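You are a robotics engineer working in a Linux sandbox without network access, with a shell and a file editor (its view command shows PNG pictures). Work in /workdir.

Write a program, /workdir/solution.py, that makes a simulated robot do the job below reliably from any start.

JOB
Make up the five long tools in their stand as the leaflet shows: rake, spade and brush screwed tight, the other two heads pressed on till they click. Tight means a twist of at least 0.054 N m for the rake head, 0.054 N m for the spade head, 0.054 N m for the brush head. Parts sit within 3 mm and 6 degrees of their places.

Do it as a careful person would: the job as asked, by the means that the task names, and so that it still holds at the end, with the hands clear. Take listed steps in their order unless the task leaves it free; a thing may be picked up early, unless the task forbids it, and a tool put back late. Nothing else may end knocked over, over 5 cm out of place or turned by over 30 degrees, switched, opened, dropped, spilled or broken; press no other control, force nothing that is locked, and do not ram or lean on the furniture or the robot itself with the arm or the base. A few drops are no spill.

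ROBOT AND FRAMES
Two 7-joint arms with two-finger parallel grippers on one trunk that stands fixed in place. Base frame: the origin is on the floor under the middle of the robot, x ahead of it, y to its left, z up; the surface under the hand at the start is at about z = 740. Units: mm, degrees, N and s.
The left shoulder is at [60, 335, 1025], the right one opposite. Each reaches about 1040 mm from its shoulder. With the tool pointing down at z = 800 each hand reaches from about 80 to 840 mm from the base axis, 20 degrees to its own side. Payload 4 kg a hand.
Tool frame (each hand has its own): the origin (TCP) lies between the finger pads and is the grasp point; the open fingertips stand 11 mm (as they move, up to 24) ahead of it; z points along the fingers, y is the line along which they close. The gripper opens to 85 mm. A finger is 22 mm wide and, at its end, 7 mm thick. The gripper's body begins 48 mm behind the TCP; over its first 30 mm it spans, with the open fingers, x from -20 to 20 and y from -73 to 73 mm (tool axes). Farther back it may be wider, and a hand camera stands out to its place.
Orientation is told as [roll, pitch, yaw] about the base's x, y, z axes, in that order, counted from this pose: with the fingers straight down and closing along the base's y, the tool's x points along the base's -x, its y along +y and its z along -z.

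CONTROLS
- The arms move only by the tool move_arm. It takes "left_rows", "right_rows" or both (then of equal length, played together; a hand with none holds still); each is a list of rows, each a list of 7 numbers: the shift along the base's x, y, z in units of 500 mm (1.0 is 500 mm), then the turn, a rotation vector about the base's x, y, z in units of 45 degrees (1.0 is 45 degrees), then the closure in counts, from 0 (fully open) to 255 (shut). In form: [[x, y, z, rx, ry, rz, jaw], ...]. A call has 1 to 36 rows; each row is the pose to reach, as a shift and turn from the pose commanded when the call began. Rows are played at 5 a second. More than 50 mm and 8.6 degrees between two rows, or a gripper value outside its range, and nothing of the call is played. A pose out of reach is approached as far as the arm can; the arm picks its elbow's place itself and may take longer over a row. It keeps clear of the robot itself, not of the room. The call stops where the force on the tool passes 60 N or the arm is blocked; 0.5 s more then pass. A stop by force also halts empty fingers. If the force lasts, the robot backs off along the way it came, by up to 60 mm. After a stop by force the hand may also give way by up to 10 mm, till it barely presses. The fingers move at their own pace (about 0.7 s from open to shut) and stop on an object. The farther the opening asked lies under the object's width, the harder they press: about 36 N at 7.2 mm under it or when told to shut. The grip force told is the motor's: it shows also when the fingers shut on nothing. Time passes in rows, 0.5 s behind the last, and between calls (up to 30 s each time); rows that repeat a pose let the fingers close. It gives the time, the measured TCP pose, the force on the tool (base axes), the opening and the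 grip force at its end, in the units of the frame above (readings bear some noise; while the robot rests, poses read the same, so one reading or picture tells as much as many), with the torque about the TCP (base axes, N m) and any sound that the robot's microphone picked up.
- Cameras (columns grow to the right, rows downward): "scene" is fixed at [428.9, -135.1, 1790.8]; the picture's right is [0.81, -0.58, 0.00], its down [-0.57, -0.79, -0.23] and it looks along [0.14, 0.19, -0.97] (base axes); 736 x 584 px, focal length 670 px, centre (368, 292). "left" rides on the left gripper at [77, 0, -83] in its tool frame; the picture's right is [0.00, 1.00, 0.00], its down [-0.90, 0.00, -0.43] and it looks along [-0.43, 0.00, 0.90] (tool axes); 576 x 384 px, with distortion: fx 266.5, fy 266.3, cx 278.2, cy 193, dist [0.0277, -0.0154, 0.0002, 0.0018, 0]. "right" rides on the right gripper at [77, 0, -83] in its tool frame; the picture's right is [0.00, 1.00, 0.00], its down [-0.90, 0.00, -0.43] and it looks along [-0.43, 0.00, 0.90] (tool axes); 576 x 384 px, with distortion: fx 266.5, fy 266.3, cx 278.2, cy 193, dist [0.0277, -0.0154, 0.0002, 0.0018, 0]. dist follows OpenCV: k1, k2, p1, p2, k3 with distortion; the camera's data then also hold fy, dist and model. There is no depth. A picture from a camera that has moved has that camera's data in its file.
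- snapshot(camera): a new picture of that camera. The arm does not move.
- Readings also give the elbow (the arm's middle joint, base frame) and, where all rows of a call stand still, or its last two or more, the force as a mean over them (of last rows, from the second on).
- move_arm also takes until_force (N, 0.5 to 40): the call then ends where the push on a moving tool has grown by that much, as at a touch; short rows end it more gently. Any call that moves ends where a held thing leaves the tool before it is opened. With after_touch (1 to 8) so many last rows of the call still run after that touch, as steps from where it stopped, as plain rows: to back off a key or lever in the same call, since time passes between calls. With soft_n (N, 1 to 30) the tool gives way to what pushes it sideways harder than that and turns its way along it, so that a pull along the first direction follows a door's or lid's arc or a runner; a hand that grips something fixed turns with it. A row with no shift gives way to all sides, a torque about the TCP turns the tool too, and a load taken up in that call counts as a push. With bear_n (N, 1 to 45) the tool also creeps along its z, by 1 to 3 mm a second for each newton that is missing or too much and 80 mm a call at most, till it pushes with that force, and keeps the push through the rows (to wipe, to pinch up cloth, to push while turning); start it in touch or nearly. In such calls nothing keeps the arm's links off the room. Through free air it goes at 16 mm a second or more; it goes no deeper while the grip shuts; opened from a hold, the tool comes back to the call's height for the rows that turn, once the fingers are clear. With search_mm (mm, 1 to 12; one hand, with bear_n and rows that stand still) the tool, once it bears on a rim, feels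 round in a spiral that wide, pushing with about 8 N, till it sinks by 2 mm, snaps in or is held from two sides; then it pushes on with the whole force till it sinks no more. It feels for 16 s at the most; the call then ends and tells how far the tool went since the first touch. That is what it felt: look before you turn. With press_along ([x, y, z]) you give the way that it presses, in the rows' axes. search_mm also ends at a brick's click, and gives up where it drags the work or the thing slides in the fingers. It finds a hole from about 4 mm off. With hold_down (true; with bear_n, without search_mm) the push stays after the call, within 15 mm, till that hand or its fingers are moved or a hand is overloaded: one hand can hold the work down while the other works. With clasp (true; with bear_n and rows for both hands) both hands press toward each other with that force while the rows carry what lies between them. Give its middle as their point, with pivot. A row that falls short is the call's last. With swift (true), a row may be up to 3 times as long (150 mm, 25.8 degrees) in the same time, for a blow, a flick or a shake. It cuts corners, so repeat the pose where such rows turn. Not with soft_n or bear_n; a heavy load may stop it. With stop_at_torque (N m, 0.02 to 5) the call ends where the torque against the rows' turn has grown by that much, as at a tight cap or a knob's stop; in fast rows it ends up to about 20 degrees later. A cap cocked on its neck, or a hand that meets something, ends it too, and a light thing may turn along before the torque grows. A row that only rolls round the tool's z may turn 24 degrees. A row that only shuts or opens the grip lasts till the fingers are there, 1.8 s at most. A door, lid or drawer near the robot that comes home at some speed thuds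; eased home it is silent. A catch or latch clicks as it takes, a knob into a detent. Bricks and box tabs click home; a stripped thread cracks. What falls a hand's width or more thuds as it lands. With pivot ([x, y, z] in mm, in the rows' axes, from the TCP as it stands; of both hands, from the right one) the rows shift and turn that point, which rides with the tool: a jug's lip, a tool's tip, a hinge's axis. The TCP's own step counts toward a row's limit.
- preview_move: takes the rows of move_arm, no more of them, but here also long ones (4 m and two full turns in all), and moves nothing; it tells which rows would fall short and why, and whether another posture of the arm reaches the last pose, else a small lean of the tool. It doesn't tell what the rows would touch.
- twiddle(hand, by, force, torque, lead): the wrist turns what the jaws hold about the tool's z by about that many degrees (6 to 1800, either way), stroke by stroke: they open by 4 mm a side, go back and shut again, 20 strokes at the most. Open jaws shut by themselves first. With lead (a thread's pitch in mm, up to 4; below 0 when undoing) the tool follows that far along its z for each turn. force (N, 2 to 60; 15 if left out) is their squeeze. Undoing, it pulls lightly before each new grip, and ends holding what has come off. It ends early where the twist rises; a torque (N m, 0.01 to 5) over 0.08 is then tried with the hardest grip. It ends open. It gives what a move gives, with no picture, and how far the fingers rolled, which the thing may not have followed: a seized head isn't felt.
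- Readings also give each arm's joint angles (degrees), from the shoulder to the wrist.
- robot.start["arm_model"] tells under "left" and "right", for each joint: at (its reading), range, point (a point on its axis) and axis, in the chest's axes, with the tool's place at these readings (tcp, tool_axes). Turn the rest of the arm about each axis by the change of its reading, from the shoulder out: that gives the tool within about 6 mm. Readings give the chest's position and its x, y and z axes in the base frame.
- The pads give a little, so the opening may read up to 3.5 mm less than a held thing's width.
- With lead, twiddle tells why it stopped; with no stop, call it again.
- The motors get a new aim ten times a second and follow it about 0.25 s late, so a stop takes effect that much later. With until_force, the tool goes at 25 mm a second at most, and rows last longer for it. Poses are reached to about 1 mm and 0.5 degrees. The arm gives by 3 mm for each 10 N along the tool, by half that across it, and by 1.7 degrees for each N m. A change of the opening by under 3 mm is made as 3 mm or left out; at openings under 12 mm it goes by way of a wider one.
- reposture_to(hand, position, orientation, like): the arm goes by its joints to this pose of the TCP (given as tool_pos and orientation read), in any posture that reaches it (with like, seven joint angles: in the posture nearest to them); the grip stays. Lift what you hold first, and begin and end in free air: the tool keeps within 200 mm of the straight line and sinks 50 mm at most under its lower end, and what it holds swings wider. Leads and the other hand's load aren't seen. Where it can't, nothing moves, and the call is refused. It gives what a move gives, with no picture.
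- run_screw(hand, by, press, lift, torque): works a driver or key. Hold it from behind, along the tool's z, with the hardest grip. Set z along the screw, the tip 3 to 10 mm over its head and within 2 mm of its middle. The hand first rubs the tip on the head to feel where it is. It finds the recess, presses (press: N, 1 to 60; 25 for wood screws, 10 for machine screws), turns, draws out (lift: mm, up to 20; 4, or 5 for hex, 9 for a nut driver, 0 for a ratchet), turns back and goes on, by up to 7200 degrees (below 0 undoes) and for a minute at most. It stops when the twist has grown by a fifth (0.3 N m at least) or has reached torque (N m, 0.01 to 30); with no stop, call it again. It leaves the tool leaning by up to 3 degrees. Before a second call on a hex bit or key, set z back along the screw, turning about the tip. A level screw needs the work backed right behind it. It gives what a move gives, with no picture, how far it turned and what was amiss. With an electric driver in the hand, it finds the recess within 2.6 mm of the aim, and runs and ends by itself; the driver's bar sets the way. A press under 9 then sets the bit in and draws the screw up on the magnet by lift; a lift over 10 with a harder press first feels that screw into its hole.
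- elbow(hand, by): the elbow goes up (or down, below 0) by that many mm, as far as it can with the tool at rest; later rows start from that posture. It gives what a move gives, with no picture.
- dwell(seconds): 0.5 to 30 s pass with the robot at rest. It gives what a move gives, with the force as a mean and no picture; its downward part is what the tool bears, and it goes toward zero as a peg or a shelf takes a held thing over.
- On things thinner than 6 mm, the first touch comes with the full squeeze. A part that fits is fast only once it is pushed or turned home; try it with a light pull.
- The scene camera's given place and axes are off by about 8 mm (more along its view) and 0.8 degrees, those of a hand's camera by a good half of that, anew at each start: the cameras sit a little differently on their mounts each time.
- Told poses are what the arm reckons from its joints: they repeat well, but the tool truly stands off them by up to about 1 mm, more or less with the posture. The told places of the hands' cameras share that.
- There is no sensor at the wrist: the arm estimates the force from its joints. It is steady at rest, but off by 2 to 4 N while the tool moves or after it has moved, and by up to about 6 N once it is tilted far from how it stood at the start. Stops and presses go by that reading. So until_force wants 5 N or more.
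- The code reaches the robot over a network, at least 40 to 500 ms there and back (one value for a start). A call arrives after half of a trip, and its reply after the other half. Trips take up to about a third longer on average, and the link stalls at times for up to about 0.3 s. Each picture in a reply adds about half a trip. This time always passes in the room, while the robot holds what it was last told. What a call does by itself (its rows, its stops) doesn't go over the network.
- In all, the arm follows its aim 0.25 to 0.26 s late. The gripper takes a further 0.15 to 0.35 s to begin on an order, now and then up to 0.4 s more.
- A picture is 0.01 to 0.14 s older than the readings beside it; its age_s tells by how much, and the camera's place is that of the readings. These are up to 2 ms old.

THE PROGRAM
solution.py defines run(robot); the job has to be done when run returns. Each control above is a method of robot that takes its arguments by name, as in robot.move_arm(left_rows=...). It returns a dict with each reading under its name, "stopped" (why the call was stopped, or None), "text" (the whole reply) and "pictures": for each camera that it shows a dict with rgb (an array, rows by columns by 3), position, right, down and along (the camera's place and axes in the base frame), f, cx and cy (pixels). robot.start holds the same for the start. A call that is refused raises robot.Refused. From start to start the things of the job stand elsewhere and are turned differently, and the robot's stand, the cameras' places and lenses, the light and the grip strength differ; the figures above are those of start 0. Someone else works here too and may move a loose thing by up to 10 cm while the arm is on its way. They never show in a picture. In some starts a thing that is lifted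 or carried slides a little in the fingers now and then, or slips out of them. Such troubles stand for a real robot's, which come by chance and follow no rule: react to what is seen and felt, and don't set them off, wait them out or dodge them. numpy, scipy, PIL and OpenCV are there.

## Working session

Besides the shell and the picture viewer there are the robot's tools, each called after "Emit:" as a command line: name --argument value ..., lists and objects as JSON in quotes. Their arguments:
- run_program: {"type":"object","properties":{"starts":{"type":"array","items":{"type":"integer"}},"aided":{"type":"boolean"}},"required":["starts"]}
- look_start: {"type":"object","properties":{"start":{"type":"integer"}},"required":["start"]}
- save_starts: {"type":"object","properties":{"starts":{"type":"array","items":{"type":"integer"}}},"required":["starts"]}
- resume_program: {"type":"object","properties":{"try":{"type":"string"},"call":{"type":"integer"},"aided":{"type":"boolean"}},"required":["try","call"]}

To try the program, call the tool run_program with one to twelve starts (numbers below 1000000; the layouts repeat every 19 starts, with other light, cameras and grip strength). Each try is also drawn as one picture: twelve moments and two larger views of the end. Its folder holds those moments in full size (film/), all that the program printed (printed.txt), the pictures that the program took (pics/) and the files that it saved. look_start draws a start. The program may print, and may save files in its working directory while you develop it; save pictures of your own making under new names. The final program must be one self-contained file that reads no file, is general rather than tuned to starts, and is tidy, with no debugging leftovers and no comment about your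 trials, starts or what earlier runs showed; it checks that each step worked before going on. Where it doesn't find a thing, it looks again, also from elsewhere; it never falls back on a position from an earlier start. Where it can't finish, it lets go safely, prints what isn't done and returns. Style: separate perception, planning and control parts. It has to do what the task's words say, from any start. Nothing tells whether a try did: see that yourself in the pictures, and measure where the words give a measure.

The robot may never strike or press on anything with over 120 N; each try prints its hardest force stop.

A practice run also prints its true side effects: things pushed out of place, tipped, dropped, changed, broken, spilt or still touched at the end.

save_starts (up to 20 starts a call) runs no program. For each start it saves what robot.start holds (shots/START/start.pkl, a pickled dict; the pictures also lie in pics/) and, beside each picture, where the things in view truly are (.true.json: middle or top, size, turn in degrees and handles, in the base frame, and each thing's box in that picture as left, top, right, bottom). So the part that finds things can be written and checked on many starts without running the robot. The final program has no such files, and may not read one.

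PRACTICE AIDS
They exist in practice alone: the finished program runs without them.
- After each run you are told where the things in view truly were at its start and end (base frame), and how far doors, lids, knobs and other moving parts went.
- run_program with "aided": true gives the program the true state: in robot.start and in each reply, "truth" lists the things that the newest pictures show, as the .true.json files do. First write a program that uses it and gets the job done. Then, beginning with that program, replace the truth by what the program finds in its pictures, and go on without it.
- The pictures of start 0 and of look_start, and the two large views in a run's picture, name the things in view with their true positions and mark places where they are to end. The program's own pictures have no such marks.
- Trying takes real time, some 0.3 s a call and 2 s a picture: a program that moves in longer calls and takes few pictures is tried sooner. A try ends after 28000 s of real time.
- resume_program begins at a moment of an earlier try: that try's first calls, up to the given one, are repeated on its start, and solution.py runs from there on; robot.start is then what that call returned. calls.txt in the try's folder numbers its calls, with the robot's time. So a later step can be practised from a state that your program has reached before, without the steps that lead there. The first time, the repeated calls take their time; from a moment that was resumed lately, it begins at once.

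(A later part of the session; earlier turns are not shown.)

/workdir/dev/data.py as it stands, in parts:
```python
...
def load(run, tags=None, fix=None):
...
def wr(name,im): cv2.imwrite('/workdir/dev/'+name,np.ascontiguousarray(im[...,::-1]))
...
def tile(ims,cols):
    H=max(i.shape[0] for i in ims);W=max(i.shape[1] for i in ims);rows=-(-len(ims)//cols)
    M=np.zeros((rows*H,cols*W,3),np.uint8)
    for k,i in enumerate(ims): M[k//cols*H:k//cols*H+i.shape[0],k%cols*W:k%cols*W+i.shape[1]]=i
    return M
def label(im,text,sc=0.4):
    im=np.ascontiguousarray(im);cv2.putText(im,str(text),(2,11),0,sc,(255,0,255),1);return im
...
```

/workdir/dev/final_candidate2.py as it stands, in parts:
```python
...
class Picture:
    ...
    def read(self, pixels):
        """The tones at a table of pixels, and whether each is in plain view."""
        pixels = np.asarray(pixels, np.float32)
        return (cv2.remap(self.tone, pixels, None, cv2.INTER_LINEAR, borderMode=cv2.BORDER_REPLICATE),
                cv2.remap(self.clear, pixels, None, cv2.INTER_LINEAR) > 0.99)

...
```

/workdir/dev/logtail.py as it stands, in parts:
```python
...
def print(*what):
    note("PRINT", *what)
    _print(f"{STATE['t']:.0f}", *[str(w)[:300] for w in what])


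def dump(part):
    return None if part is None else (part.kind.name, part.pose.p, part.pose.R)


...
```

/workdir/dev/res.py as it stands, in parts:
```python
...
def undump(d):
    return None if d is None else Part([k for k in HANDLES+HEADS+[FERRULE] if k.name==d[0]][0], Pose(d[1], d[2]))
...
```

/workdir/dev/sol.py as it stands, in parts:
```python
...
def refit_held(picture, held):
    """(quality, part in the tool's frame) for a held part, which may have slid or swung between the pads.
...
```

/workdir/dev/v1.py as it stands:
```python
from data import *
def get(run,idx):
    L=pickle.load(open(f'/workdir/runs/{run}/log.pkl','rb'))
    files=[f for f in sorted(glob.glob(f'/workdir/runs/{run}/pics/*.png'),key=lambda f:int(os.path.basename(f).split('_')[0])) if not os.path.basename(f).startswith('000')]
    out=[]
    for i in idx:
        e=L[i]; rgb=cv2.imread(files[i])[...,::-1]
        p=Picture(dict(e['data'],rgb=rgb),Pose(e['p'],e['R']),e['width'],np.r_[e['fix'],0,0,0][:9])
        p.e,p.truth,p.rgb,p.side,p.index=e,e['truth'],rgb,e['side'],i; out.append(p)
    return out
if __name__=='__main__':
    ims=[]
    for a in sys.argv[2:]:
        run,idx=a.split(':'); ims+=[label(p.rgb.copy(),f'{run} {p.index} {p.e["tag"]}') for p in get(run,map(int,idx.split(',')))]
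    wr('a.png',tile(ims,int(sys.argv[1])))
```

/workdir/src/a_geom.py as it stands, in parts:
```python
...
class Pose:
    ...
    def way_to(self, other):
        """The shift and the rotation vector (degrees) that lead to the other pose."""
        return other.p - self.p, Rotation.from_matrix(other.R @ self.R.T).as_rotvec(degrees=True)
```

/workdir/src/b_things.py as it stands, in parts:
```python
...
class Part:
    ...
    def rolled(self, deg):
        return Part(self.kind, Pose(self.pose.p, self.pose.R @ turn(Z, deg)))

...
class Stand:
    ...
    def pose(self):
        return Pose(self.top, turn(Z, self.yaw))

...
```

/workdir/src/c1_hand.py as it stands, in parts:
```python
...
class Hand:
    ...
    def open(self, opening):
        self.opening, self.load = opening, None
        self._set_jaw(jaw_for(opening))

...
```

```bash
cd /workdir/dev; cat > t102.py <<'E'
from v1 import *
ims=[]
for run,idx in [('052_start402',[36,37,38]),('044_start222',[63,64,65]),('047_start306',[53,54,55]),('041_start12',[75,76,77])]:
    for p in get(run,idx):
        ims.append(label(cv2.resize(p.rgb[110:260,200:360],None,fx=2.6,fy=2.6,interpolation=cv2.INTER_CUBIC),f'{run} {p.index}'))
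wr('a.png',tile([ims[i] for i in (0,3,6,9,1,4,7,10,2,5,8,11)],4))
E
python t102.py; grep -n "def bodies_of" -A36 ../src/s*.py | cut -c1-170
```

```text
../src/s1_picture.py:112:def bodies_of(kind):
../src/s1_picture.py-113-    """A part as convex bodies: (material, corners in the part's frame)."""
../src/s1_picture.py-114-    if kind.role == "handle":
../src/s1_picture.py-115-        return [(COLOURS[kind.slot], box(8.0, 8.0, 0.0, GRIP_LENGTH)),
../src/s1_picture.py-116-                ("wood", turned_body((GRIP_LENGTH, SHAFT_RADIUS), (SHAFT_END - 3.0, SHAFT_RADIUS), (SHAFT_END, 3.3))),
../src/s1_picture.py-117-                ("brass", turned_body((SHAFT_END, STUD_RADIUS), (kind.length - 1.5, STUD_RADIUS), (kind.length, 1.2)))]
../src/s1_picture.py-118-    if kind is FERRULE:
../src/s1_picture.py-119-        return [("copper", turned_body((0.0, 8.0), (15.0, 8.0))),
../src/s1_picture.py-120-                ("bore", turned_body((15.0, 5.3))), ("bore", turned_body((0.0, 5.3)))]
../src/s1_picture.py-121-    blade = np.array([[x, side * y, s] for s, y in ((17, 6.5), (22.5, 11.5), (38.5, 11.2), (52, 0))
../src/s1_picture.py-122-                      for side in (-1, 1) for x in (-0.9, 0.9)])
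../src/s1_picture.py-123-    sponge = np.concatenate([box(8.0, 10.5, 20.5, 42.5), box(4.5, 14.0, 20.5, 42.5), box(4.5, 10.5, 17.0, 46.0),
../src/s1_picture.py-124-                             box(6.6, 12.6, 18.4, 44.6), box(7.0, 13.0, 20.5, 42.5), box(7.0, 10.5, 18.0, 45.0)])
../src/s1_picture.py-125-    bulk = {RAKE: [("steel", box(1.5, 14.0, 17.0, 27.0))]
../src/s1_picture.py-126-            + [("tine", box(1.2, 1.2, 27.0, 44.0) + y * Y) for y in np.linspace(-12.8, 12.8, 5)],
../src/s1_picture.py-127-            SPADE: [("steel", blade)],
../src/s1_picture.py-128-            BRUSH: [("bristle", turned_body((17.0, 5.5), (40.0, 7.5)))],
../src/s1_picture.py-129-            TAMPER: [("cork", turned_body((17.0, 10.6), (41.0, 13.5), (42.0, 12.5)))],
../src/s1_picture.py-130-            WIPER: [("sponge", sponge)]}[kind]
../src/s1_picture.py-131-    return [("brass", turned_body((0.0, SOCKET_RADIUS), (SOCKET_LENGTH, SOCKET_RADIUS), (17.0, 5.5)))] + bulk
../src/s1_picture.py-132-
../src/s1_picture.py-133-
../src/s1_picture.py-134-def bodies_at(part):
../src/s1_picture.py-135-    return [(material, part.pose.world(corners)) for material, corners in bodies_of(part.kind)]
../src/s1_picture.py-136-
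../src/s1_picture.py-137-
../src/s1_picture.py-138-def corners_of(parts):
../src/s1_picture.py-139-    return [corners for part in parts for _, corners in bodies_at(part)]
../src/s1_picture.py-140-
../src/s1_picture.py-141-
../src/s1_picture.py-142-def tool_corners(world):
../src/s1_picture.py-143-    """What stands up out of the stand."""
../src/s1_picture.py-144-    return [np.maximum(corners, [-np.inf, -np.inf, world.stand.top[2]]) for corners in corners_of(world.in_stand())]
../src/s1_picture.py-145-
../src/s1_picture.py-146-
../src/s1_picture.py-147-# Next to the mat's grey: the range of lightness, of red less green, and of green less blue.
../src/s1_picture.py-148-MATERIALS = {
```

View /workdir/dev/a.png

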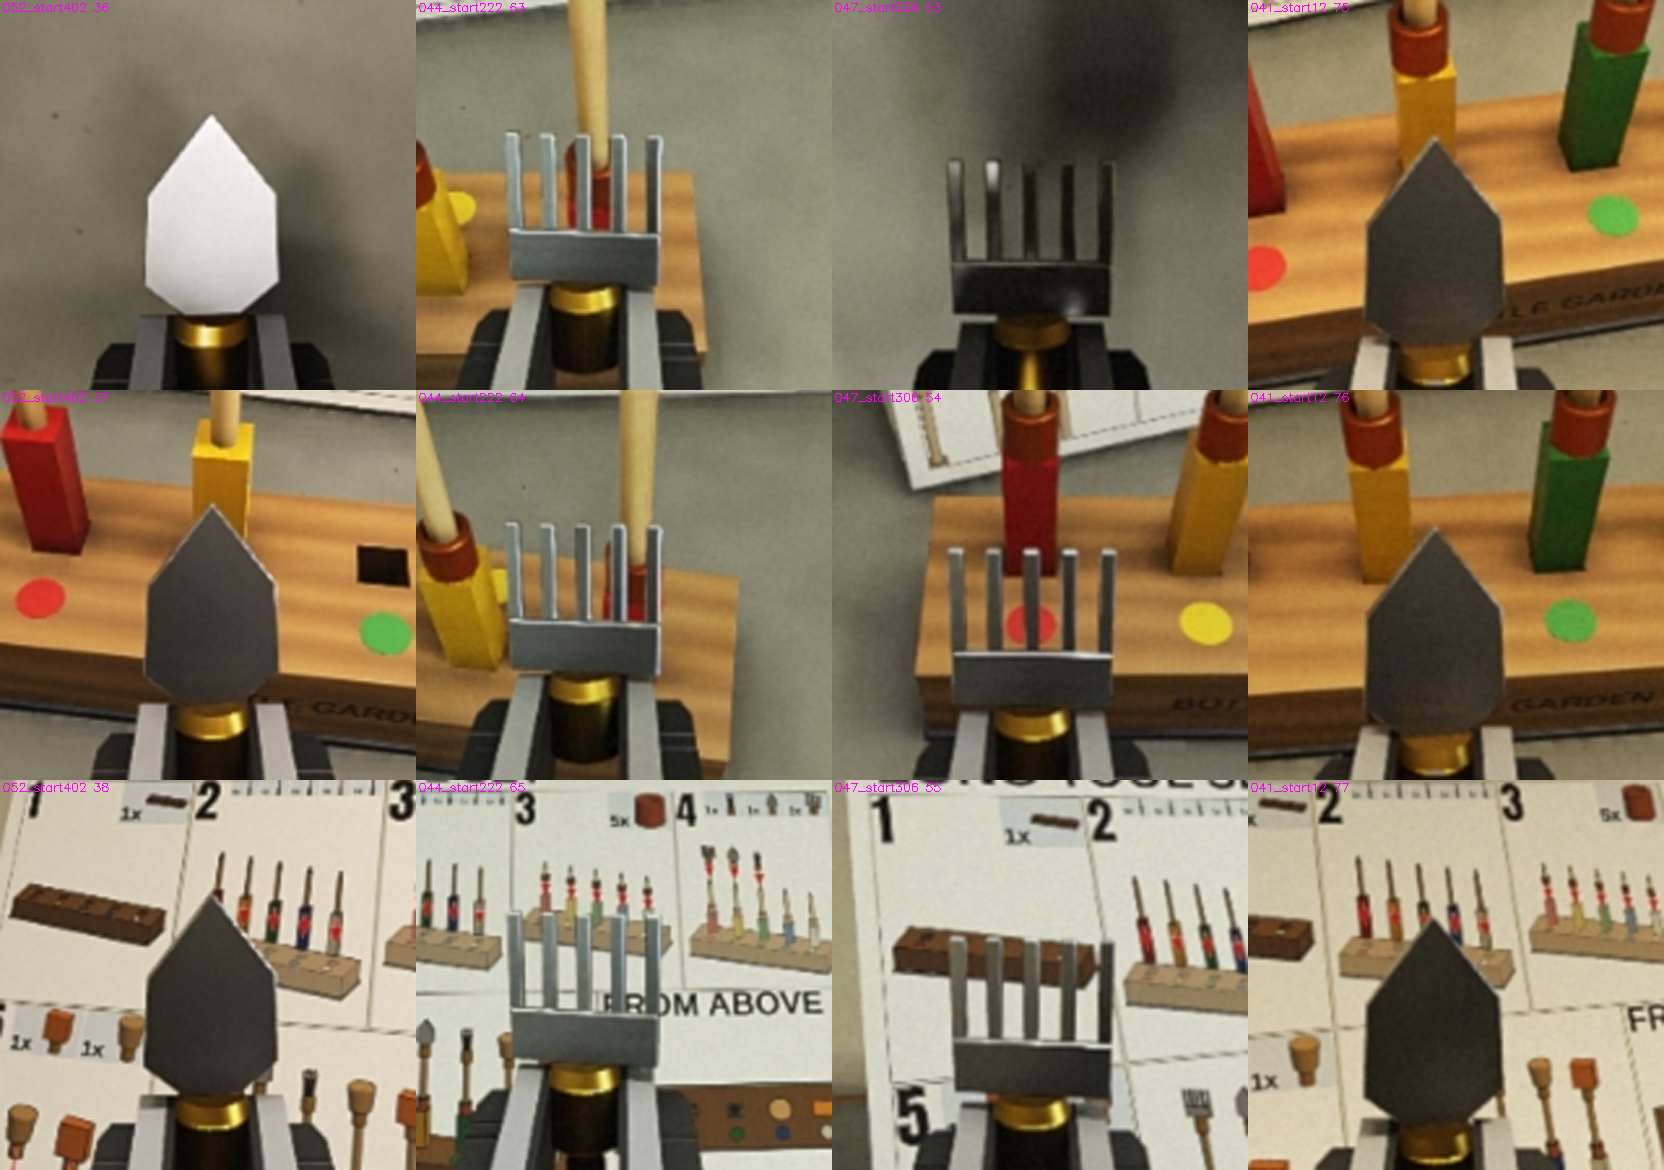

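```bash
cd /workdir/dev; grep -n "def gaps" -A22 ../src/s1_picture.py | cut -c1-175; cat > t103.py <<'E'
from v1 import *
rows=pickle.load(open('rolls.pkl','rb')); out=[]
for run,k,side,idx,rolls,est,true,nxt,tip in rows:
    idx=idx[-3:]; P=get(run,idx)
    if P[0].e['call']<P[2].e['call']-25: continue
    last=undump(P[2].e['load']); right=last.rolled(true-est)
    item=[]
    for p in P:
        q,h=refit_held(p,undump(p.e['load']))
        zero=h.rolled(np.degrees(np.arcsin(h.pose.R[1,0]*np.sign(h.pose.R[1,1]))))
        if abs(zero.pose.R[1,0])>abs(h.pose.R[1,0])+1e-6: zero=h.rolled(-np.degrees(np.arcsin(h.pose.R[1,0]*np.sign(h.pose.R[1,1]))))
        tr=zero.pose.way_to(right.pose)[1]@zero.axis
        e=p.e; item.append((dict(e['data'],rgb=p.rgb.copy()),e['p'],e['R'],e['width'],e['fix'],zero.pose.p,zero.pose.R,tr))
    out.append((k,run,item))
pickle.dump(out,open('/tmp/rolls3.pkl','wb'))
print([round(o[2][1][-1]) for o in out if o[0]=='spade']); print([round(o[2][1][-1]) for o in out if o[0]=='rake'])
E
time python t103.py
```

```text
234:    def gaps(self, picture, move):
235-        """For a batch of like motions: how many pixels each point lies from the edge next to it, and how sure that is."""
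236-        pixels, across, steps = picture.project(move(self.points)), self.across(picture), np.linspace(-2.5, 2.5, 11)
237-        tones, seen = picture.read(pixels[0] + steps[:, None, None] * across)
238-        slopes = np.square(np.square(np.diff(np.exp(tones), axis=0)).sum(-1)) + 1e-6
239-        edge = (steps[1:] - 0.25) @ slopes / slopes.sum(axis=0)
240-        return ((pixels - pixels[0]) * across).sum(-1) - edge, seen.all(axis=0) * edginess(tones[2] - tones[-3]) ** 2
241-
242-
243-def search(score, spans, steps, finest):
244-    """The best offsets within some spans: a grid of the given steps first, then finer ones round the best."""
245-    steps = np.array(steps, float)
246-    axes = [np.arange(-np.ceil(span / step), np.ceil(span / step) + 1) for span, step in zip(spans, steps)]
247-    offsets = np.stack(np.meshgrid(*axes, indexing="ij"), -1).reshape(-1, len(steps)) * steps
248-    around = np.stack(np.meshgrid(*[(0, -1, 1)] * len(steps), indexing="ij"), -1).reshape(-1, len(steps))
249-    best = offsets[np.argmax(score(offsets))]
250-    for _ in range(25):
251-        choice = np.argmax(score(best + around * steps / 2))
252-        best = best + around[choice] * steps / 2
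253-        if choice == 0:
254-            steps = steps / 2
255-        if steps[0] <= finest:
256-            break
[-11, 8, 11, 10, -8, 1, 1, 0, -8, 0, 12, 13, -8, -2, 2, -5, 10, 0, 10, -8, 1, 4, -9, -7, -6, -4, -10, 9, 10, 8, -12, 1, 8, 9, -4, 0, 10, -9, -10, -4, 0, -11, 5, -11, -11, -6, 9, 11, -4, -9, -3, 10, 11, 8, -4, 10, -11, 9, -10, 0, -10, -9, 7, -5, 6, 9]
[0, 2, -5, -2, 5, -3, 8, -1, -2, -3, -2, -4, -3, -1, 0, -4, -2, 2, 5, 4, -3, 0, 3, 4, -3, -3, 3, -11, 2, -4, -1, -3, -3, 0, 1, -8, 1, -2, -2, 6, -2, 3, -3, -1, 4, 1, -1, 1, 5, 0, -4, -2, -2, -3, 2, 2, 0, 4, 0, -1, 3, -4, -3, -3, 2]
real	0m59.929s
user	0m59.641s
sys	0m0.424s
```

```bash
cd /workdir; md5sum solution.py dev/final_candidate2.py; wc -l solution.py; python -c "import ast;ast.parse(open('solution.py').read());print('parses')"; grep -nE "open\(|truth|pickle|imwrite|np\.save|DEBUG|debug|TODO" solution.py | head -20; ls; ls runs 2>/dev/null | tail -30
```

```text
f3565fd1ed8d6a502ebdb5eb3001161f  solution.py
f3565fd1ed8d6a502ebdb5eb3001161f  dev/final_candidate2.py
2320 solution.py
parses
1730:    def open(self, opening):
1834:        hand.open(85.0)
1941:        hand.open(grasp.opening)
1991:        hand.open(max(grasp.opening, hand.width + 8.0))
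2079:            hand.open(max(hand.width, SCREW_OPENING))
2109:            hand.open(40.0)
2192:                hand.open(kind.width + 10.0)
2247:        hand.open(85.0)
2270:        hand.open(SCREW_OPENING)
2287:            hand.open(SCREW_OPENING)
2306:            hand.open(SCREW_OPENING)
dev
pics
runs
shots
solution.py
src
src_v1
src_v10
src_v2
src_v3
src_v4
src_v5
src_v6
src_v7
src_v8
src_v9
start0
049_start408
049_start409
049_start410
049_start411
050_start402
050_start411
051_start412
051_start413
051_start414
051_start415
051_start416
051_start417
051_start418
051_start420
051_start421
051_start424
051_start429
051_start430
052_start400
052_start401
052_start402
052_start403
052_start405
052_start406
052_start407
052_start408
052_start410
052_start412
052_start413
052_start415
```

Emit:
run_program --starts '[495,498,499,500,501,502,503,504,505,506,507,508]' --aided false

```text
start 495: the program ran to its end; ended at 1673 s after 891 calls; force stops 0; side effects: none; picture: runs/053_start495/film.png
truly, at the start (base frame, mm): tool stand middle [724.0, 23.0, 761.0], turned -93.0 degrees; red tool handle middle [489.0, -15.0, 748.0], turned -91.0 degrees; ferrule middle [538.0, 200.0, 747.0], turned 92.0 degrees; yellow tool handle middle [486.0, 142.0, 748.0], turned -94.0 degrees; ferrule middle [564.0, 257.0, 747.0], turned -106.0 degrees; green tool handle middle [495.0, -50.0, 748.0], turned -90.0 degrees; ferrule middle [690.0, 238.0, 747.0], turned -83.0 degrees; blue tool handle middle [468.0, 96.0, 748.0], turned -96.0 degrees; ferrule middle [638.0, 104.0, 747.0], turned 179.0 degrees; white tool handle middle [510.0, 43.0, 748.0], turned -84.0 degrees; ferrule middle [640.0, -71.0, 747.0], turned -22.0 degrees; rake head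 middle [487.0, -102.0, 745.0], turned -141.0 degrees; spade head middle [617.0, -10.0, 745.0], turned -105.0 degrees; brush head middle [587.0, -92.0, 747.0], turned 125.0 degrees; tamper head middle [731.0, -260.0, 751.0], turned -74.0 degrees; wiper head middle [476.0, -284.0, 748.0], turned 119.0 degrees
truly, at the end (base frame, mm): tool stand middle [727.0, -57.0, 761.0], turned -93.0 degrees; red tool handle middle [741.0, 52.0, 830.0], turned -95.0 degrees; ferrule middle [731.0, -112.0, 837.0], turned 74.0 degrees; yellow tool handle middle [738.0, -3.0, 830.0], turned -95.0 degrees; ferrule middle [729.0, -167.0, 837.0], turned 169.0 degrees; green tool handle middle [735.0, -58.0, 830.0], turned -96.0 degrees; ferrule middle [735.0, -57.0, 837.0], turned -149.0 degrees; blue tool handle middle [732.0, -112.0, 830.0], turned -93.0 degrees; ferrule middle [741.0, 53.0, 837.0], turned 175.0 degrees; white tool handle middle [728.0, -167.0, 830.0], turned -93.0 degrees; ferrule middle [738.0, -2.0, 837.0], turned -27.0 degrees; rake head middle [741.0, 52.0, 922.0], turned 84.0 degrees; spade head middle [738.0, -3.0, 926.0], turned 87.0 degrees; brush head middle [735.0, -58.0, 920.0], turned -169.0 degrees; tamper head middle [732.0, -113.0, 921.0], turned 177.0 degrees; wiper head middle [728.0, -167.0, 923.0], turned 86.0 degrees
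Setback: the right camera did not get a good view of the stand.
All five tools are made up.

start 498: the program ran to its end; ended at 1999 s after 940 calls; force stops 0; side effects: none; picture: runs/053_start498/film.png
truly, at the start (base frame, mm): tool stand middle [712.0, 35.0, 761.0], turned -90.0 degrees; red tool handle middle [560.0, -53.0, 748.0], turned -89.0 degrees; ferrule middle [534.0, -100.0, 747.0], turned -25.0 degrees; yellow tool handle middle [574.0, 102.0, 748.0], turned -76.0 degrees; ferrule middle [445.0, 275.0, 747.0], turned 68.0 degrees; green tool handle middle [610.0, -145.0, 748.0], turned -93.0 degrees; ferrule middle [735.0, 268.0, 747.0], turned 99.0 degrees; blue tool handle middle [558.0, 48.0, 748.0], turned -91.0 degrees; ferrule middle [658.0, 244.0, 747.0], turned -159.0 degrees; white tool handle middle [531.0, -1.0, 748.0], turned -91.0 degrees; ferrule middle [521.0, 227.0, 747.0], turned -40.0 degrees; rake head middle [747.0, -271.0, 745.0], turned 7.0 degrees; spade head middle [539.0, -259.0, 745.0], turned 90.0 degrees; brush head middle [547.0, -199.0, 747.0], turned -145.0 degrees; tamper head middle [794.0, -103.0, 751.0], turned 1.0 degrees; wiper head middle [793.0, -182.0, 748.0], turned -155.0 degrees
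truly, at the end (base frame, mm): tool stand middle [712.0, 35.0, 761.0], turned -90.0 degrees; red tool handle middle [720.0, 145.0, 830.0], turned -90.0 degrees; ferrule middle [720.0, 36.0, 837.0], turned -26.0 degrees; yellow tool handle middle [720.0, 90.0, 830.0], turned -93.0 degrees; ferrule middle [719.0, -75.0, 837.0], turned 8.0 degrees; green tool handle middle [720.0, 35.0, 830.0], turned -92.0 degrees; ferrule middle [720.0, 91.0, 837.0], turned 66.0 degrees; blue tool handle middle [719.0, -20.0, 830.0], turned -90.0 degrees; ferrule middle [720.0, 146.0, 837.0], turned 172.0 degrees; white tool handle middle [719.0, -75.0, 830.0], turned -90.0 degrees; ferrule middle [719.0, -19.0, 837.0], turned -84.0 degrees; rake head middle [720.0, 145.0, 922.0], turned 93.0 degrees; spade head middle [720.0, 90.0, 926.0], turned 83.0 degrees; brush head middle [720.0, 35.0, 920.0], turned 173.0 degrees; tamper head middle [719.0, -20.0, 921.0], turned -176.0 degrees; wiper head middle [720.0, -75.0, 923.0], turned 89.0 degrees
Setback: the fingers did not get the white handle as they should.
All five tools are made up.

start 499: the program ran to its end; ended at 1877 s after 917 calls; force stops 0; side effects: none; picture: runs/053_start499/film.png
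truly, at the start (base frame, mm): tool stand middle [734.0, 34.0, 761.0], turned -91.0 degrees; red tool handle middle [595.0, 0.0, 748.0], turned -90.0 degrees; ferrule middle [839.0, 244.0, 747.0], turned 154.0 degrees; yellow tool handle middle [587.0, 140.0, 748.0], turned -86.0 degrees; ferrule middle [740.0, 334.0, 747.0], turned 168.0 degrees; green tool handle middle [575.0, -52.0, 748.0], turned -95.0 degrees; ferrule middle [675.0, 270.0, 747.0], turned -120.0 degrees; blue tool handle middle [594.0, 100.0, 748.0], turned -89.0 degrees; ferrule middle [605.0, 215.0, 747.0], turned -68.0 degrees; white tool handle middle [595.0, 50.0, 748.0], turned -90.0 degrees; ferrule middle [664.0, 363.0, 747.0], turned 95.0 degrees; rake head middle [868.0, -48.0, 745.0], turned -17.0 degrees; spade head middle [738.0, -184.0, 745.0], turned 78.0 degrees; brush head middle [693.0, -275.0, 747.0], turned 149.0 degrees; tamper head middle [485.0, -113.0, 752.0], turned 13.0 degrees; wiper head middle [472.0, 29.0, 748.0], turned 65.0 degrees
truly, at the end (base frame, mm): tool stand middle [734.0, 34.0, 761.0], turned -91.0 degrees; red tool handle middle [745.0, 144.0, 830.0], turned -89.0 degrees; ferrule middle [745.0, 144.0, 837.0], turned -175.0 degrees; yellow tool handle middle [744.0, 88.0, 830.0], turned -94.0 degrees; ferrule middle [741.0, -22.0, 837.0], turned 121.0 degrees; green tool handle middle [742.0, 33.0, 830.0], turned -94.0 degrees; ferrule middle [742.0, 34.0, 837.0], turned -155.0 degrees; blue tool handle middle [740.0, -21.0, 830.0], turned -91.0 degrees; ferrule middle [744.0, 89.0, 837.0], turned -86.0 degrees; white tool handle middle [739.0, -76.0, 830.0], turned -91.0 degrees; ferrule middle [739.0, -76.0, 837.0], turned 49.0 degrees;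 rake head middle [745.0, 144.0, 922.0], turned 93.0 degrees; spade head middle [744.0, 88.0, 926.0], turned 90.0 degrees; brush head middle [742.0, 33.0, 920.0], turned -169.0 degrees; tamper head middle [740.0, -21.0, 921.0], turned 176.0 degrees; wiper head middle [739.0, -76.0, 923.0], turned 89.0 degrees
All five tools are made up.

start 500: the program ran to its end; ended at 1888 s after 955 calls; force stops 0; side effects: none; picture: runs/053_start500/film.png
truly, at the start (base frame, mm): tool stand middle [713.0, 157.0, 761.0], turned -91.0 degrees; red tool handle middle [533.0, 99.0, 748.0], turned -84.0 degrees; ferrule middle [618.0, 335.0, 747.0], turned -2.0 degrees; yellow tool handle middle [529.0, 274.0, 748.0], turned -93.0 degrees; ferrule middle [637.0, 293.0, 747.0], turned -106.0 degrees; green tool handle middle [545.0, 50.0, 748.0], turned -90.0 degrees; ferrule middle [578.0, 438.0, 747.0], turned -45.0 degrees; blue tool handle middle [566.0, 198.0, 748.0], turned -100.0 degrees; ferrule middle [529.0, 382.0, 747.0], turned -160.0 degrees; white tool handle middle [545.0, 150.0, 748.0], turned -90.0 degrees; ferrule middle [770.0, 343.0, 747.0], turned -155.0 degrees; rake head middle [700.0, -220.0, 745.0], turned 179.0 degrees; spade head middle [648.0, -37.0, 745.0], turned 93.0 degrees; brush head middle [533.0, 4.0, 747.0], turned 172.0 degrees; tamper head middle [537.0, -59.0, 752.0], turned -105.0 degrees; wiper head middle [721.0, -62.0, 748.0], turned 101.0 degrees
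truly, at the end (base frame, mm): tool stand middle [713.0, 158.0, 761.0], turned -91.0 degrees; red tool handle middle [723.0, 268.0, 830.0], turned -89.0 degrees; ferrule middle [721.0, 158.0, 837.0], turned -32.0 degrees; yellow tool handle middle [722.0, 212.0, 830.0], turned -93.0 degrees; ferrule middle [722.0, 213.0, 837.0], turned -122.0 degrees; green tool handle middle [721.0, 157.0, 830.0], turned -92.0 degrees; ferrule middle [719.0, 48.0, 837.0], turned -106.0 degrees; blue tool handle middle [720.0, 102.0, 830.0], turned -91.0 degrees; ferrule middle [720.0, 102.0, 837.0], turned 140.0 degrees; white tool handle middle [719.0, 48.0, 830.0], turned -91.0 degrees; ferrule middle [723.0, 268.0, 837.0], turned -123.0 degrees; rake head middle [723.0, 268.0, 922.0], turned 94.0 degrees; spade head middle [722.0, 212.0, 926.0], turned 85.0 degrees; brush head middle [721.0, 158.0, 920.0], turned -170.0 degrees; tamper head middle [720.0, 102.0, 921.0], turned 175.0 degrees; wiper head middle [719.0, 48.0, 923.0], turned 88.0 degrees
All five tools are made up.

start 501: the program ran to its end; ended at 1755 s after 862 calls; force stops 0; side effects: none; picture: runs/053_start501/film.png
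truly, at the start (base frame, mm): tool stand middle [800.0, -79.0, 761.0], turned -87.0 degrees; red tool handle middle [634.0, -92.0, 748.0], turned -97.0 degrees; ferrule middle [530.0, 122.0, 747.0], turned -116.0 degrees; yellow tool handle middle [644.0, 114.0, 748.0], turned -104.0 degrees; ferrule middle [750.0, 165.0, 747.0], turned -106.0 degrees; green tool handle middle [606.0, -149.0, 748.0], turned -86.0 degrees; ferrule middle [636.0, 236.0, 747.0], turned -68.0 degrees; blue tool handle middle [570.0, 20.0, 748.0], turned -80.0 degrees; ferrule middle [594.0, 181.0, 747.0], turned 63.0 degrees; white tool handle middle [611.0, -40.0, 748.0], turned -86.0 degrees; ferrule middle [678.0, 332.0, 747.0], turned 36.0 degrees; rake head middle [699.0, -216.0, 745.0], turned -145.0 degrees; spade head middle [635.0, -254.0, 745.0], turned 165.0 degrees; brush head middle [517.0, -363.0, 747.0], turned 166.0 degrees; tamper head middle [778.0, -426.0, 751.0], turned -52.0 degrees; wiper head middle [688.0, -352.0, 748.0], turned -147.0 degrees
truly, at the end (base frame, mm): tool stand middle [800.0, -79.0, 761.0], turned -87.0 degrees; red tool handle middle [802.0, 31.0, 830.0], turned -85.0 degrees; ferrule middle [809.0, -78.0, 837.0], turned -114.0 degrees; yellow tool handle middle [805.0, -24.0, 830.0], turned -89.0 degrees; ferrule middle [802.0, 32.0, 837.0], turned -161.0 degrees; green tool handle middle [808.0, -79.0, 830.0], turned -89.0 degrees; ferrule middle [811.0, -134.0, 837.0], turned -140.0 degrees; blue tool handle middle [811.0, -133.0, 830.0], turned -87.0 degrees; ferrule middle [805.0, -23.0, 837.0], turned 52.0 degrees; white tool handle middle [814.0, -188.0, 830.0], turned -87.0 degrees; ferrule middle [814.0, -188.0, 837.0], turned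 -21.0 degrees; rake head middle [802.0, 31.0, 922.0], turned 96.0 degrees; spade head middle [805.0, -24.0, 926.0], turned 91.0 degrees; brush head middle [808.0, -79.0, 920.0], turned -165.0 degrees; tamper head middle [812.0, -133.0, 921.0], turned -176.0 degrees; wiper head middle [814.0, -188.0, 923.0], turned 93.0 degrees
All five tools are made up.

start 502: the program ran to its end; ended at 2481 s after 1236 calls; force stops 0; side effects: none; picture: runs/053_start502/film.png
truly, at the start (base frame, mm): tool stand middle [653.0, 169.0, 761.0], turned -90.0 degrees; red tool handle middle [490.0, 93.0, 748.0], turned -89.0 degrees; ferrule middle [578.0, 491.0, 747.0], turned -76.0 degrees; yellow tool handle middle [480.0, 233.0, 748.0], turned -89.0 degrees; ferrule middle [440.0, 464.0, 747.0], turned 87.0 degrees; green tool handle middle [488.0, 57.0, 748.0], turned -88.0 degrees; ferrule middle [551.0, 340.0, 747.0], turned 175.0 degrees; blue tool handle middle [497.0, 183.0, 748.0], turned -90.0 degrees; ferrule middle [733.0, 406.0, 747.0], turned 2.0 degrees; white tool handle middle [505.0, 135.0, 748.0], turned -96.0 degrees; ferrule middle [660.0, 462.0, 747.0], turned 167.0 degrees; rake head middle [544.0, -1.0, 745.0], turned -149.0 degrees; spade head middle [726.0, -29.0, 745.0], turned -19.0 degrees; brush head middle [436.0, -27.0, 747.0], turned -178.0 degrees; tamper head middle [548.0, -163.0, 751.0], turned -23.0 degrees; wiper head middle [485.0, -91.0, 748.0], turned 177.0 degrees
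truly, at the end (base frame, mm): tool stand middle [653.0, 169.0, 761.0], turned -90.0 degrees; red tool handle middle [661.0, 279.0, 830.0], turned -92.0 degrees; ferrule middle [661.0, 113.0, 837.0], turned -137.0 degrees; yellow tool handle middle [661.0, 224.0, 830.0], turned -92.0 degrees; ferrule middle [661.0, 58.0, 837.0], turned -4.0 degrees; green tool handle middle [661.0, 168.0, 830.0], turned -92.0 degrees; ferrule middle [661.0, 279.0, 837.0], turned 128.0 degrees; blue tool handle middle [660.0, 114.0, 830.0], turned -90.0 degrees; ferrule middle [661.0, 224.0, 837.0], turned -12.0 degrees; white tool handle middle [660.0, 59.0, 830.0], turned -90.0 degrees; ferrule middle [661.0, 169.0, 837.0], turned 137.0 degrees; rake head middle [661.0, 279.0, 922.0], turned 90.0 degrees; spade head middle [661.0, 224.0, 926.0], turned 87.0 degrees; brush head middle [661.0, 169.0, 920.0], turned 167.0 degrees; tamper head middle [661.0, 113.0, 921.0], turned -180.0 degrees; wiper head middle [661.0, 58.0, 923.0], turned -90.0 degrees
Setback: the wiper is not on its stud.
Setback: the wiper has slipped out.
Setback: the wiper has slipped out.
All five tools are made up.

start 503: the program ran to its end; ended at 1779 s after 843 calls; force stops 0; side effects: none; picture: runs/053_start503/film.png
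truly, at the start (base frame, mm): tool stand middle [642.0, -45.0, 761.0], turned -91.0 degrees; red tool handle middle [476.0, -56.0, 748.0], turned -98.0 degrees; ferrule middle [661.0, 320.0, 747.0], turned -48.0 degrees; yellow tool handle middle [469.0, 100.0, 748.0], turned -90.0 degrees; ferrule middle [419.0, 238.0, 747.0], turned 139.0 degrees; green tool handle middle [492.0, -140.0, 748.0], turned -113.0 degrees; ferrule middle [730.0, 229.0, 747.0], turned -21.0 degrees; blue tool handle middle [502.0, 46.0, 748.0], turned -94.0 degrees; ferrule middle [729.0, 49.0, 747.0], turned -161.0 degrees; white tool handle middle [482.0, -3.0, 748.0], turned -96.0 degrees; ferrule middle [520.0, 302.0, 747.0], turned -35.0 degrees; rake head middle [480.0, -246.0, 745.0], turned 62.0 degrees; spade head middle [491.0, -312.0, 745.0], turned -116.0 degrees; brush head middle [541.0, 144.0, 747.0], turned -6.0 degrees; tamper head middle [836.0, -208.0, 751.0], turned 154.0 degrees; wiper head middle [737.0, -177.0, 748.0], turned 93.0 degrees
truly, at the end (base frame, mm): tool stand middle [642.0, -45.0, 761.0], turned -91.0 degrees; red tool handle middle [652.0, 65.0, 830.0], turned -93.0 degrees; ferrule middle [650.0, -44.0, 837.0], turned -97.0 degrees; yellow tool handle middle [651.0, 10.0, 830.0], turned -92.0 degrees; ferrule middle [648.0, -100.0, 837.0], turned 75.0 degrees; green tool handle middle [650.0, -45.0, 830.0], turned -94.0 degrees; ferrule middle [651.0, 11.0, 837.0], turned -55.0 degrees; blue tool handle middle [648.0, -100.0, 830.0], turned -91.0 degrees; ferrule middle [652.0, 66.0, 837.0], turned -77.0 degrees; white tool handle middle [647.0, -155.0, 830.0], turned -91.0 degrees; ferrule middle [647.0, -154.0, 837.0], turned -96.0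 degrees; rake head middle [652.0, 65.0, 922.0], turned 90.0 degrees; spade head middle [651.0, 10.0, 926.0], turned 87.0 degrees; brush head middle [650.0, -45.0, 920.0], turned 169.0 degrees; tamper head middle [648.0, -100.0, 921.0], turned 178.0 degrees; wiper head middle [648.0, -155.0, 923.0], turned 88.0 degrees
All five tools are made up.

start 504: the program ran to its end; ended at 1877 s after 886 calls; force stops 0; side effects: none; picture: runs/053_start504/film.png
truly, at the start (base frame, mm): tool stand middle [697.0, 153.0, 761.0], turned -89.0 degrees; red tool handle middle [540.0, 97.0, 748.0], turned -93.0 degrees; ferrule middle [699.0, 400.0, 747.0], turned -77.0 degrees; yellow tool handle middle [545.0, 250.0, 748.0], turned -90.0 degrees; ferrule middle [546.0, 313.0, 747.0], turned -37.0 degrees; green tool handle middle [530.0, 51.0, 748.0], turned -97.0 degrees; ferrule middle [785.0, 125.0, 747.0], turned -175.0 degrees; blue tool handle middle [548.0, 192.0, 748.0], turned -91.0 degrees; ferrule middle [487.0, 305.0, 747.0], turned -3.0 degrees; white tool handle middle [526.0, 139.0, 748.0], turned -89.0 degrees; ferrule middle [778.0, 275.0, 747.0], turned 120.0 degrees; rake head middle [655.0, -78.0, 745.0], turned 97.0 degrees; spade head middle [791.0, 3.0, 745.0], turned -18.0 degrees; brush head middle [465.0, -156.0, 747.0], turned 118.0 degrees; tamper head middle [665.0, -153.0, 751.0], turned 134.0 degrees; wiper head middle [541.0, -64.0, 748.0], turned -178.0 degrees
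truly, at the end (base frame, mm): tool stand middle [697.0, 153.0, 761.0], turned -89.0 degrees; red tool handle middle [704.0, 263.0, 830.0], turned -91.0 degrees; ferrule middle [705.0, 154.0, 837.0], turned -123.0 degrees; yellow tool handle middle [705.0, 208.0, 830.0], turned -91.0 degrees; ferrule middle [705.0, 209.0, 837.0], turned -83.0 degrees; green tool handle middle [705.0, 153.0, 830.0], turned -91.0 degrees; ferrule middle [704.0, 264.0, 837.0], turned 158.0 degrees; blue tool handle middle [706.0, 98.0, 830.0], turned -89.0 degrees; ferrule middle [706.0, 98.0, 837.0], turned -61.0 degrees; white tool handle middle [707.0, 43.0, 830.0], turned -89.0 degrees; ferrule middle [707.0, 44.0, 837.0], turned 61.0 degrees; rake head middle [704.0, 263.0, 922.0], turned 89.0 degrees; spade head middle [705.0, 208.0, 926.0], turned 95.0 degrees; tamper head middle [707.0, 98.0, 921.0], turned -179.0 degrees; wiper head middle [707.0, 43.0, 923.0], turned 90.0 degrees
All five tools are made up.

start 505: the program ran to its end; ended at 1878 s after 933 calls; force stops 0; side effects: none; picture: runs/053_start505/film.png
truly, at the start (base frame, mm): tool stand middle [691.0, 166.0, 761.0], turned -94.0 degrees; red tool handle middle [518.0, 101.0, 748.0], turned -99.0 degrees; ferrule middle [766.0, 345.0, 747.0], turned -164.0 degrees; yellow tool handle middle [545.0, 250.0, 748.0], turned -90.0 degrees; ferrule middle [529.0, 306.0, 747.0], turned -107.0 degrees; green tool handle middle [543.0, 43.0, 748.0], turned -82.0 degrees; ferrule middle [676.0, 410.0, 747.0], turned 43.0 degrees; blue tool handle middle [539.0, 198.0, 748.0], turned -98.0 degrees; ferrule middle [639.0, 351.0, 747.0], turned 1.0 degrees; white tool handle middle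 [545.0, 150.0, 748.0], turned -90.0 degrees; ferrule middle [474.0, 405.0, 747.0], turned -171.0 degrees; rake head middle [580.0, -34.0, 745.0], turned 66.0 degrees; spade head middle [677.0, -91.0, 745.0], turned 98.0 degrees; brush head middle [538.0, -218.0, 747.0], turned -170.0 degrees; tamper head middle [796.0, -141.0, 751.0], turned -180.0 degrees; wiper head middle [746.0, -37.0, 748.0], turned -155.0 degrees
truly, at the end (base frame, mm): tool stand middle [691.0, 166.0, 761.0], turned -94.0 degrees; red tool handle middle [707.0, 275.0, 830.0], turned -95.0 degrees; ferrule middle [707.0, 276.0, 837.0], turned -127.0 degrees; yellow tool handle middle [703.0, 220.0, 830.0], turned -95.0 degrees; ferrule middle [699.0, 166.0, 837.0], turned -175.0 degrees; green tool handle middle [699.0, 165.0, 830.0], turned -97.0 degrees; ferrule middle [696.0, 111.0, 837.0], turned -6.0 degrees; blue tool handle middle [695.0, 110.0, 830.0], turned -94.0 degrees; ferrule middle [703.0, 221.0, 837.0], turned -34.0 degrees; white tool handle middle [692.0, 56.0, 830.0], turned -94.0 degrees; ferrule middle [692.0, 56.0, 837.0], turned 78.0 degrees; rake head middle [707.0, 275.0, 922.0], turned 87.0 degrees; spade head middle [703.0, 220.0, 926.0], turned 85.0 degrees; brush head middle [699.0, 165.0, 920.0], turned -171.0 degrees; tamper head middle [695.0, 111.0, 921.0], turned 167.0 degrees; wiper head middle [692.0, 56.0, 923.0], turned 85.0 degrees
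Setback: the fingers did not get the ferrule as they should.
All five tools are made up.

start 506: the program ran to its end; ended at 1926 s after 998 calls; force stops 0; side effects: none; picture: runs/053_start506/film.png
truly, at the start (base frame, mm): tool stand middle [686.0, 85.0, 761.0], turned -91.0 degrees; red tool handle middle [516.0, 56.0, 748.0], turned -87.0 degrees; ferrule middle [478.0, 301.0, 747.0], turned -82.0 degrees; yellow tool handle middle [643.0, 290.0, 748.0], turned -92.0 degrees; ferrule middle [668.0, 361.0, 747.0], turned -54.0 degrees; green tool handle middle [550.0, -14.0, 748.0], turned -111.0 degrees; ferrule middle [773.0, 124.0, 747.0], turned 155.0 degrees; blue tool handle middle [527.0, 158.0, 748.0], turned -83.0 degrees; ferrule middle [523.0, 255.0, 747.0], turned 95.0 degrees; white tool handle middle [521.0, 102.0, 748.0], turned -91.0 degrees; ferrule middle [787.0, 406.0, 747.0], turned 110.0 degrees; rake head middle [473.0, -129.0, 745.0], turned -103.0 degrees; spade head middle [621.0, -185.0, 745.0], turned 35.0 degrees; brush head middle [645.0, -114.0, 747.0], turned 104.0 degrees; tamper head middle [715.0, -167.0, 751.0], turned 65.0 degrees; wiper head middle [772.0, -10.0, 748.0], turned 34.0 degrees
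truly, at the end (base frame, mm): tool stand middle [686.0, 85.0, 761.0], turned -91.0 degrees; red tool handle middle [696.0, 195.0, 830.0], turned -89.0 degrees; ferrule middle [692.0, 30.0, 837.0], turned -143.0 degrees; yellow tool handle middle [695.0, 140.0, 830.0], turned -93.0 degrees; ferrule middle [694.0, 86.0, 837.0], turned -103.0 degrees; green tool handle middle [694.0, 85.0, 830.0], turned -94.0 degrees; ferrule middle [696.0, 196.0, 837.0], turned -114.0 degrees; blue tool handle middle [692.0, 30.0, 830.0], turned -91.0 degrees; ferrule middle [695.0, 140.0, 837.0], turned 48.0 degrees; white tool handle middle [691.0, -25.0, 830.0], turned -91.0 degrees; ferrule middle [691.0, -25.0, 837.0], turned 63.0 degrees; rake head middle [696.0, 195.0, 922.0], turned 92.0 degrees; spade head middle [695.0, 140.0, 926.0], turned 93.0 degrees; brush head middle [694.0, 85.0, 920.0], turned 167.0 degrees; tamper head middle [692.0, 30.0, 921.0], turned 178.0 degrees; wiper head middle [691.0, -25.0, 923.0], turned 89.0 degrees
Setback: the wiper has slipped out.
Setback: the wiper has slipped out.
All five tools are made up.

start 507: the program ran to its end; ended at 1769 s after 937 calls; force stops 0; side effects: none; picture: runs/053_start507/film.png
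truly, at the start (base frame, mm): tool stand middle [741.0, 59.0, 761.0], turned 92.0 degrees; red tool handle middle [578.0, 51.0, 748.0], turned -96.0 degrees; ferrule middle [785.0, 426.0, 747.0], turned -161.0 degrees; yellow tool handle middle [592.0, 243.0, 748.0], turned -90.0 degrees; ferrule middle [584.0, 405.0, 747.0], turned 98.0 degrees; green tool handle middle [595.0, 0.0, 748.0], turned -90.0 degrees; ferrule middle [744.0, 359.0, 747.0], turned -38.0 degrees; blue tool handle middle [591.0, 162.0, 748.0], turned -82.0 degrees; ferrule middle [658.0, 490.0, 747.0], turned 93.0 degrees; white tool handle middle [577.0, 117.0, 748.0], turned -90.0 degrees; ferrule middle [565.0, 366.0, 747.0], turned 2.0 degrees; rake head middle [849.0, 102.0, 745.0], turned -10.0 degrees; spade head middle [532.0, -55.0, 745.0], turned -32.0 degrees; brush head middle [629.0, -247.0, 747.0], turned 101.0 degrees; tamper head middle [718.0, -191.0, 751.0], turned 19.0 degrees; wiper head middle [603.0, -125.0, 748.0], turned -55.0 degrees
truly, at the end (base frame, mm): tool stand middle [740.0, 59.0, 761.0], turned 92.0 degrees; red tool handle middle [736.0, -51.0, 830.0], turned -91.0 degrees; ferrule middle [733.0, 59.0, 837.0], turned 154.0 degrees; yellow tool handle middle [734.0, 4.0, 830.0], turned -91.0 degrees; ferrule middle [731.0, 114.0, 837.0], turned 55.0 degrees; green tool handle middle [733.0, 59.0, 830.0], turned -90.0 degrees; ferrule middle [736.0, -51.0, 837.0], turned -82.0 degrees; blue tool handle middle [731.0, 114.0, 830.0], turned -88.0 degrees; ferrule middle [729.0, 169.0, 837.0], turned 35.0 degrees; white tool handle middle [729.0, 169.0, 830.0], turned -88.0 degrees; ferrule middle [734.0, 4.0, 837.0], turned -44.0 degrees; rake head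 middle [736.0, -51.0, 922.0], turned 89.0 degrees; spade head middle [734.0, 4.0, 926.0], turned 90.0 degrees; brush head middle [733.0, 59.0, 920.0], turned -174.0 degrees; tamper head middle [731.0, 114.0, 921.0], turned -178.0 degrees; wiper head middle [730.0, 169.0, 923.0], turned 92.0 degrees
Setback: the wiper has tipped in the fingers.
All five tools are made up.

start 508: the program ran to its end; ended at 2016 s after 918 calls; force stops 0; side effects: none; picture: runs/053_start508/film.png
truly, at the start (base frame, mm): tool stand middle [649.0, 60.0, 761.0], turned -92.0 degrees; red tool handle middle [490.0, -9.0, 748.0], turned -84.0 degrees; ferrule middle [638.0, 341.0, 747.0], turned -96.0 degrees; yellow tool handle middle [493.0, 154.0, 748.0], turned -85.0 degrees; ferrule middle [419.0, 337.0, 747.0], turned 22.0 degrees; green tool handle middle [495.0, -50.0, 748.0], turned -90.0 degrees; ferrule middle [751.0, 50.0, 747.0], turned 24.0 degrees; blue tool handle middle [498.0, 89.0, 748.0], turned -88.0 degrees; ferrule middle [744.0, 184.0, 747.0], turned 53.0 degrees; white tool handle middle [477.0, 42.0, 748.0], turned -91.0 degrees; ferrule middle [441.0, 253.0, 747.0], turned -53.0 degrees; rake head middle [417.0, -197.0, 745.0], turned -170.0 degrees; spade head middle [644.0, -156.0, 745.0], turned -135.0 degrees; brush head middle [535.0, -299.0, 747.0], turned 107.0 degrees; tamper head middle [418.0, -138.0, 752.0], turned -152.0 degrees; wiper head middle [551.0, -150.0, 748.0], turned -32.0 degrees
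truly, at the end (base frame, mm): tool stand middle [649.0, 60.0, 761.0], turned -92.0 degrees; red tool handle middle [660.0, 170.0, 830.0], turned -94.0 degrees; ferrule middle [657.0, 60.0, 837.0], turned -144.0 degrees; yellow tool handle middle [659.0, 115.0, 830.0], turned -94.0 degrees; ferrule middle [653.0, -50.0, 837.0], turned -55.0 degrees; green tool handle middle [657.0, 60.0, 830.0], turned -94.0 degrees; ferrule middle [658.0, 115.0, 837.0], turned 110.0 degrees; blue tool handle middle [655.0, 5.0, 830.0], turned -92.0 degrees; ferrule middle [661.0, 171.0, 837.0], turned 138.0 degrees; white tool handle middle [653.0, -50.0, 830.0], turned -92.0 degrees; ferrule middle [655.0, 4.0, 837.0], turned -115.0 degrees; rake head middle [660.0, 170.0, 922.0], turned 88.0 degrees; spade head middle [659.0, 115.0, 926.0], turned 82.0 degrees; brush head middle [657.0, 60.0, 920.0], turned 164.0 degrees; tamper head middle [655.0, 5.0, 921.0], turned 166.0 degrees; wiper head middle [653.0, -50.0, 923.0], turned 87.0 degrees
Setback: the fingers did not get the white handle as they should.
All five tools are made up.
```

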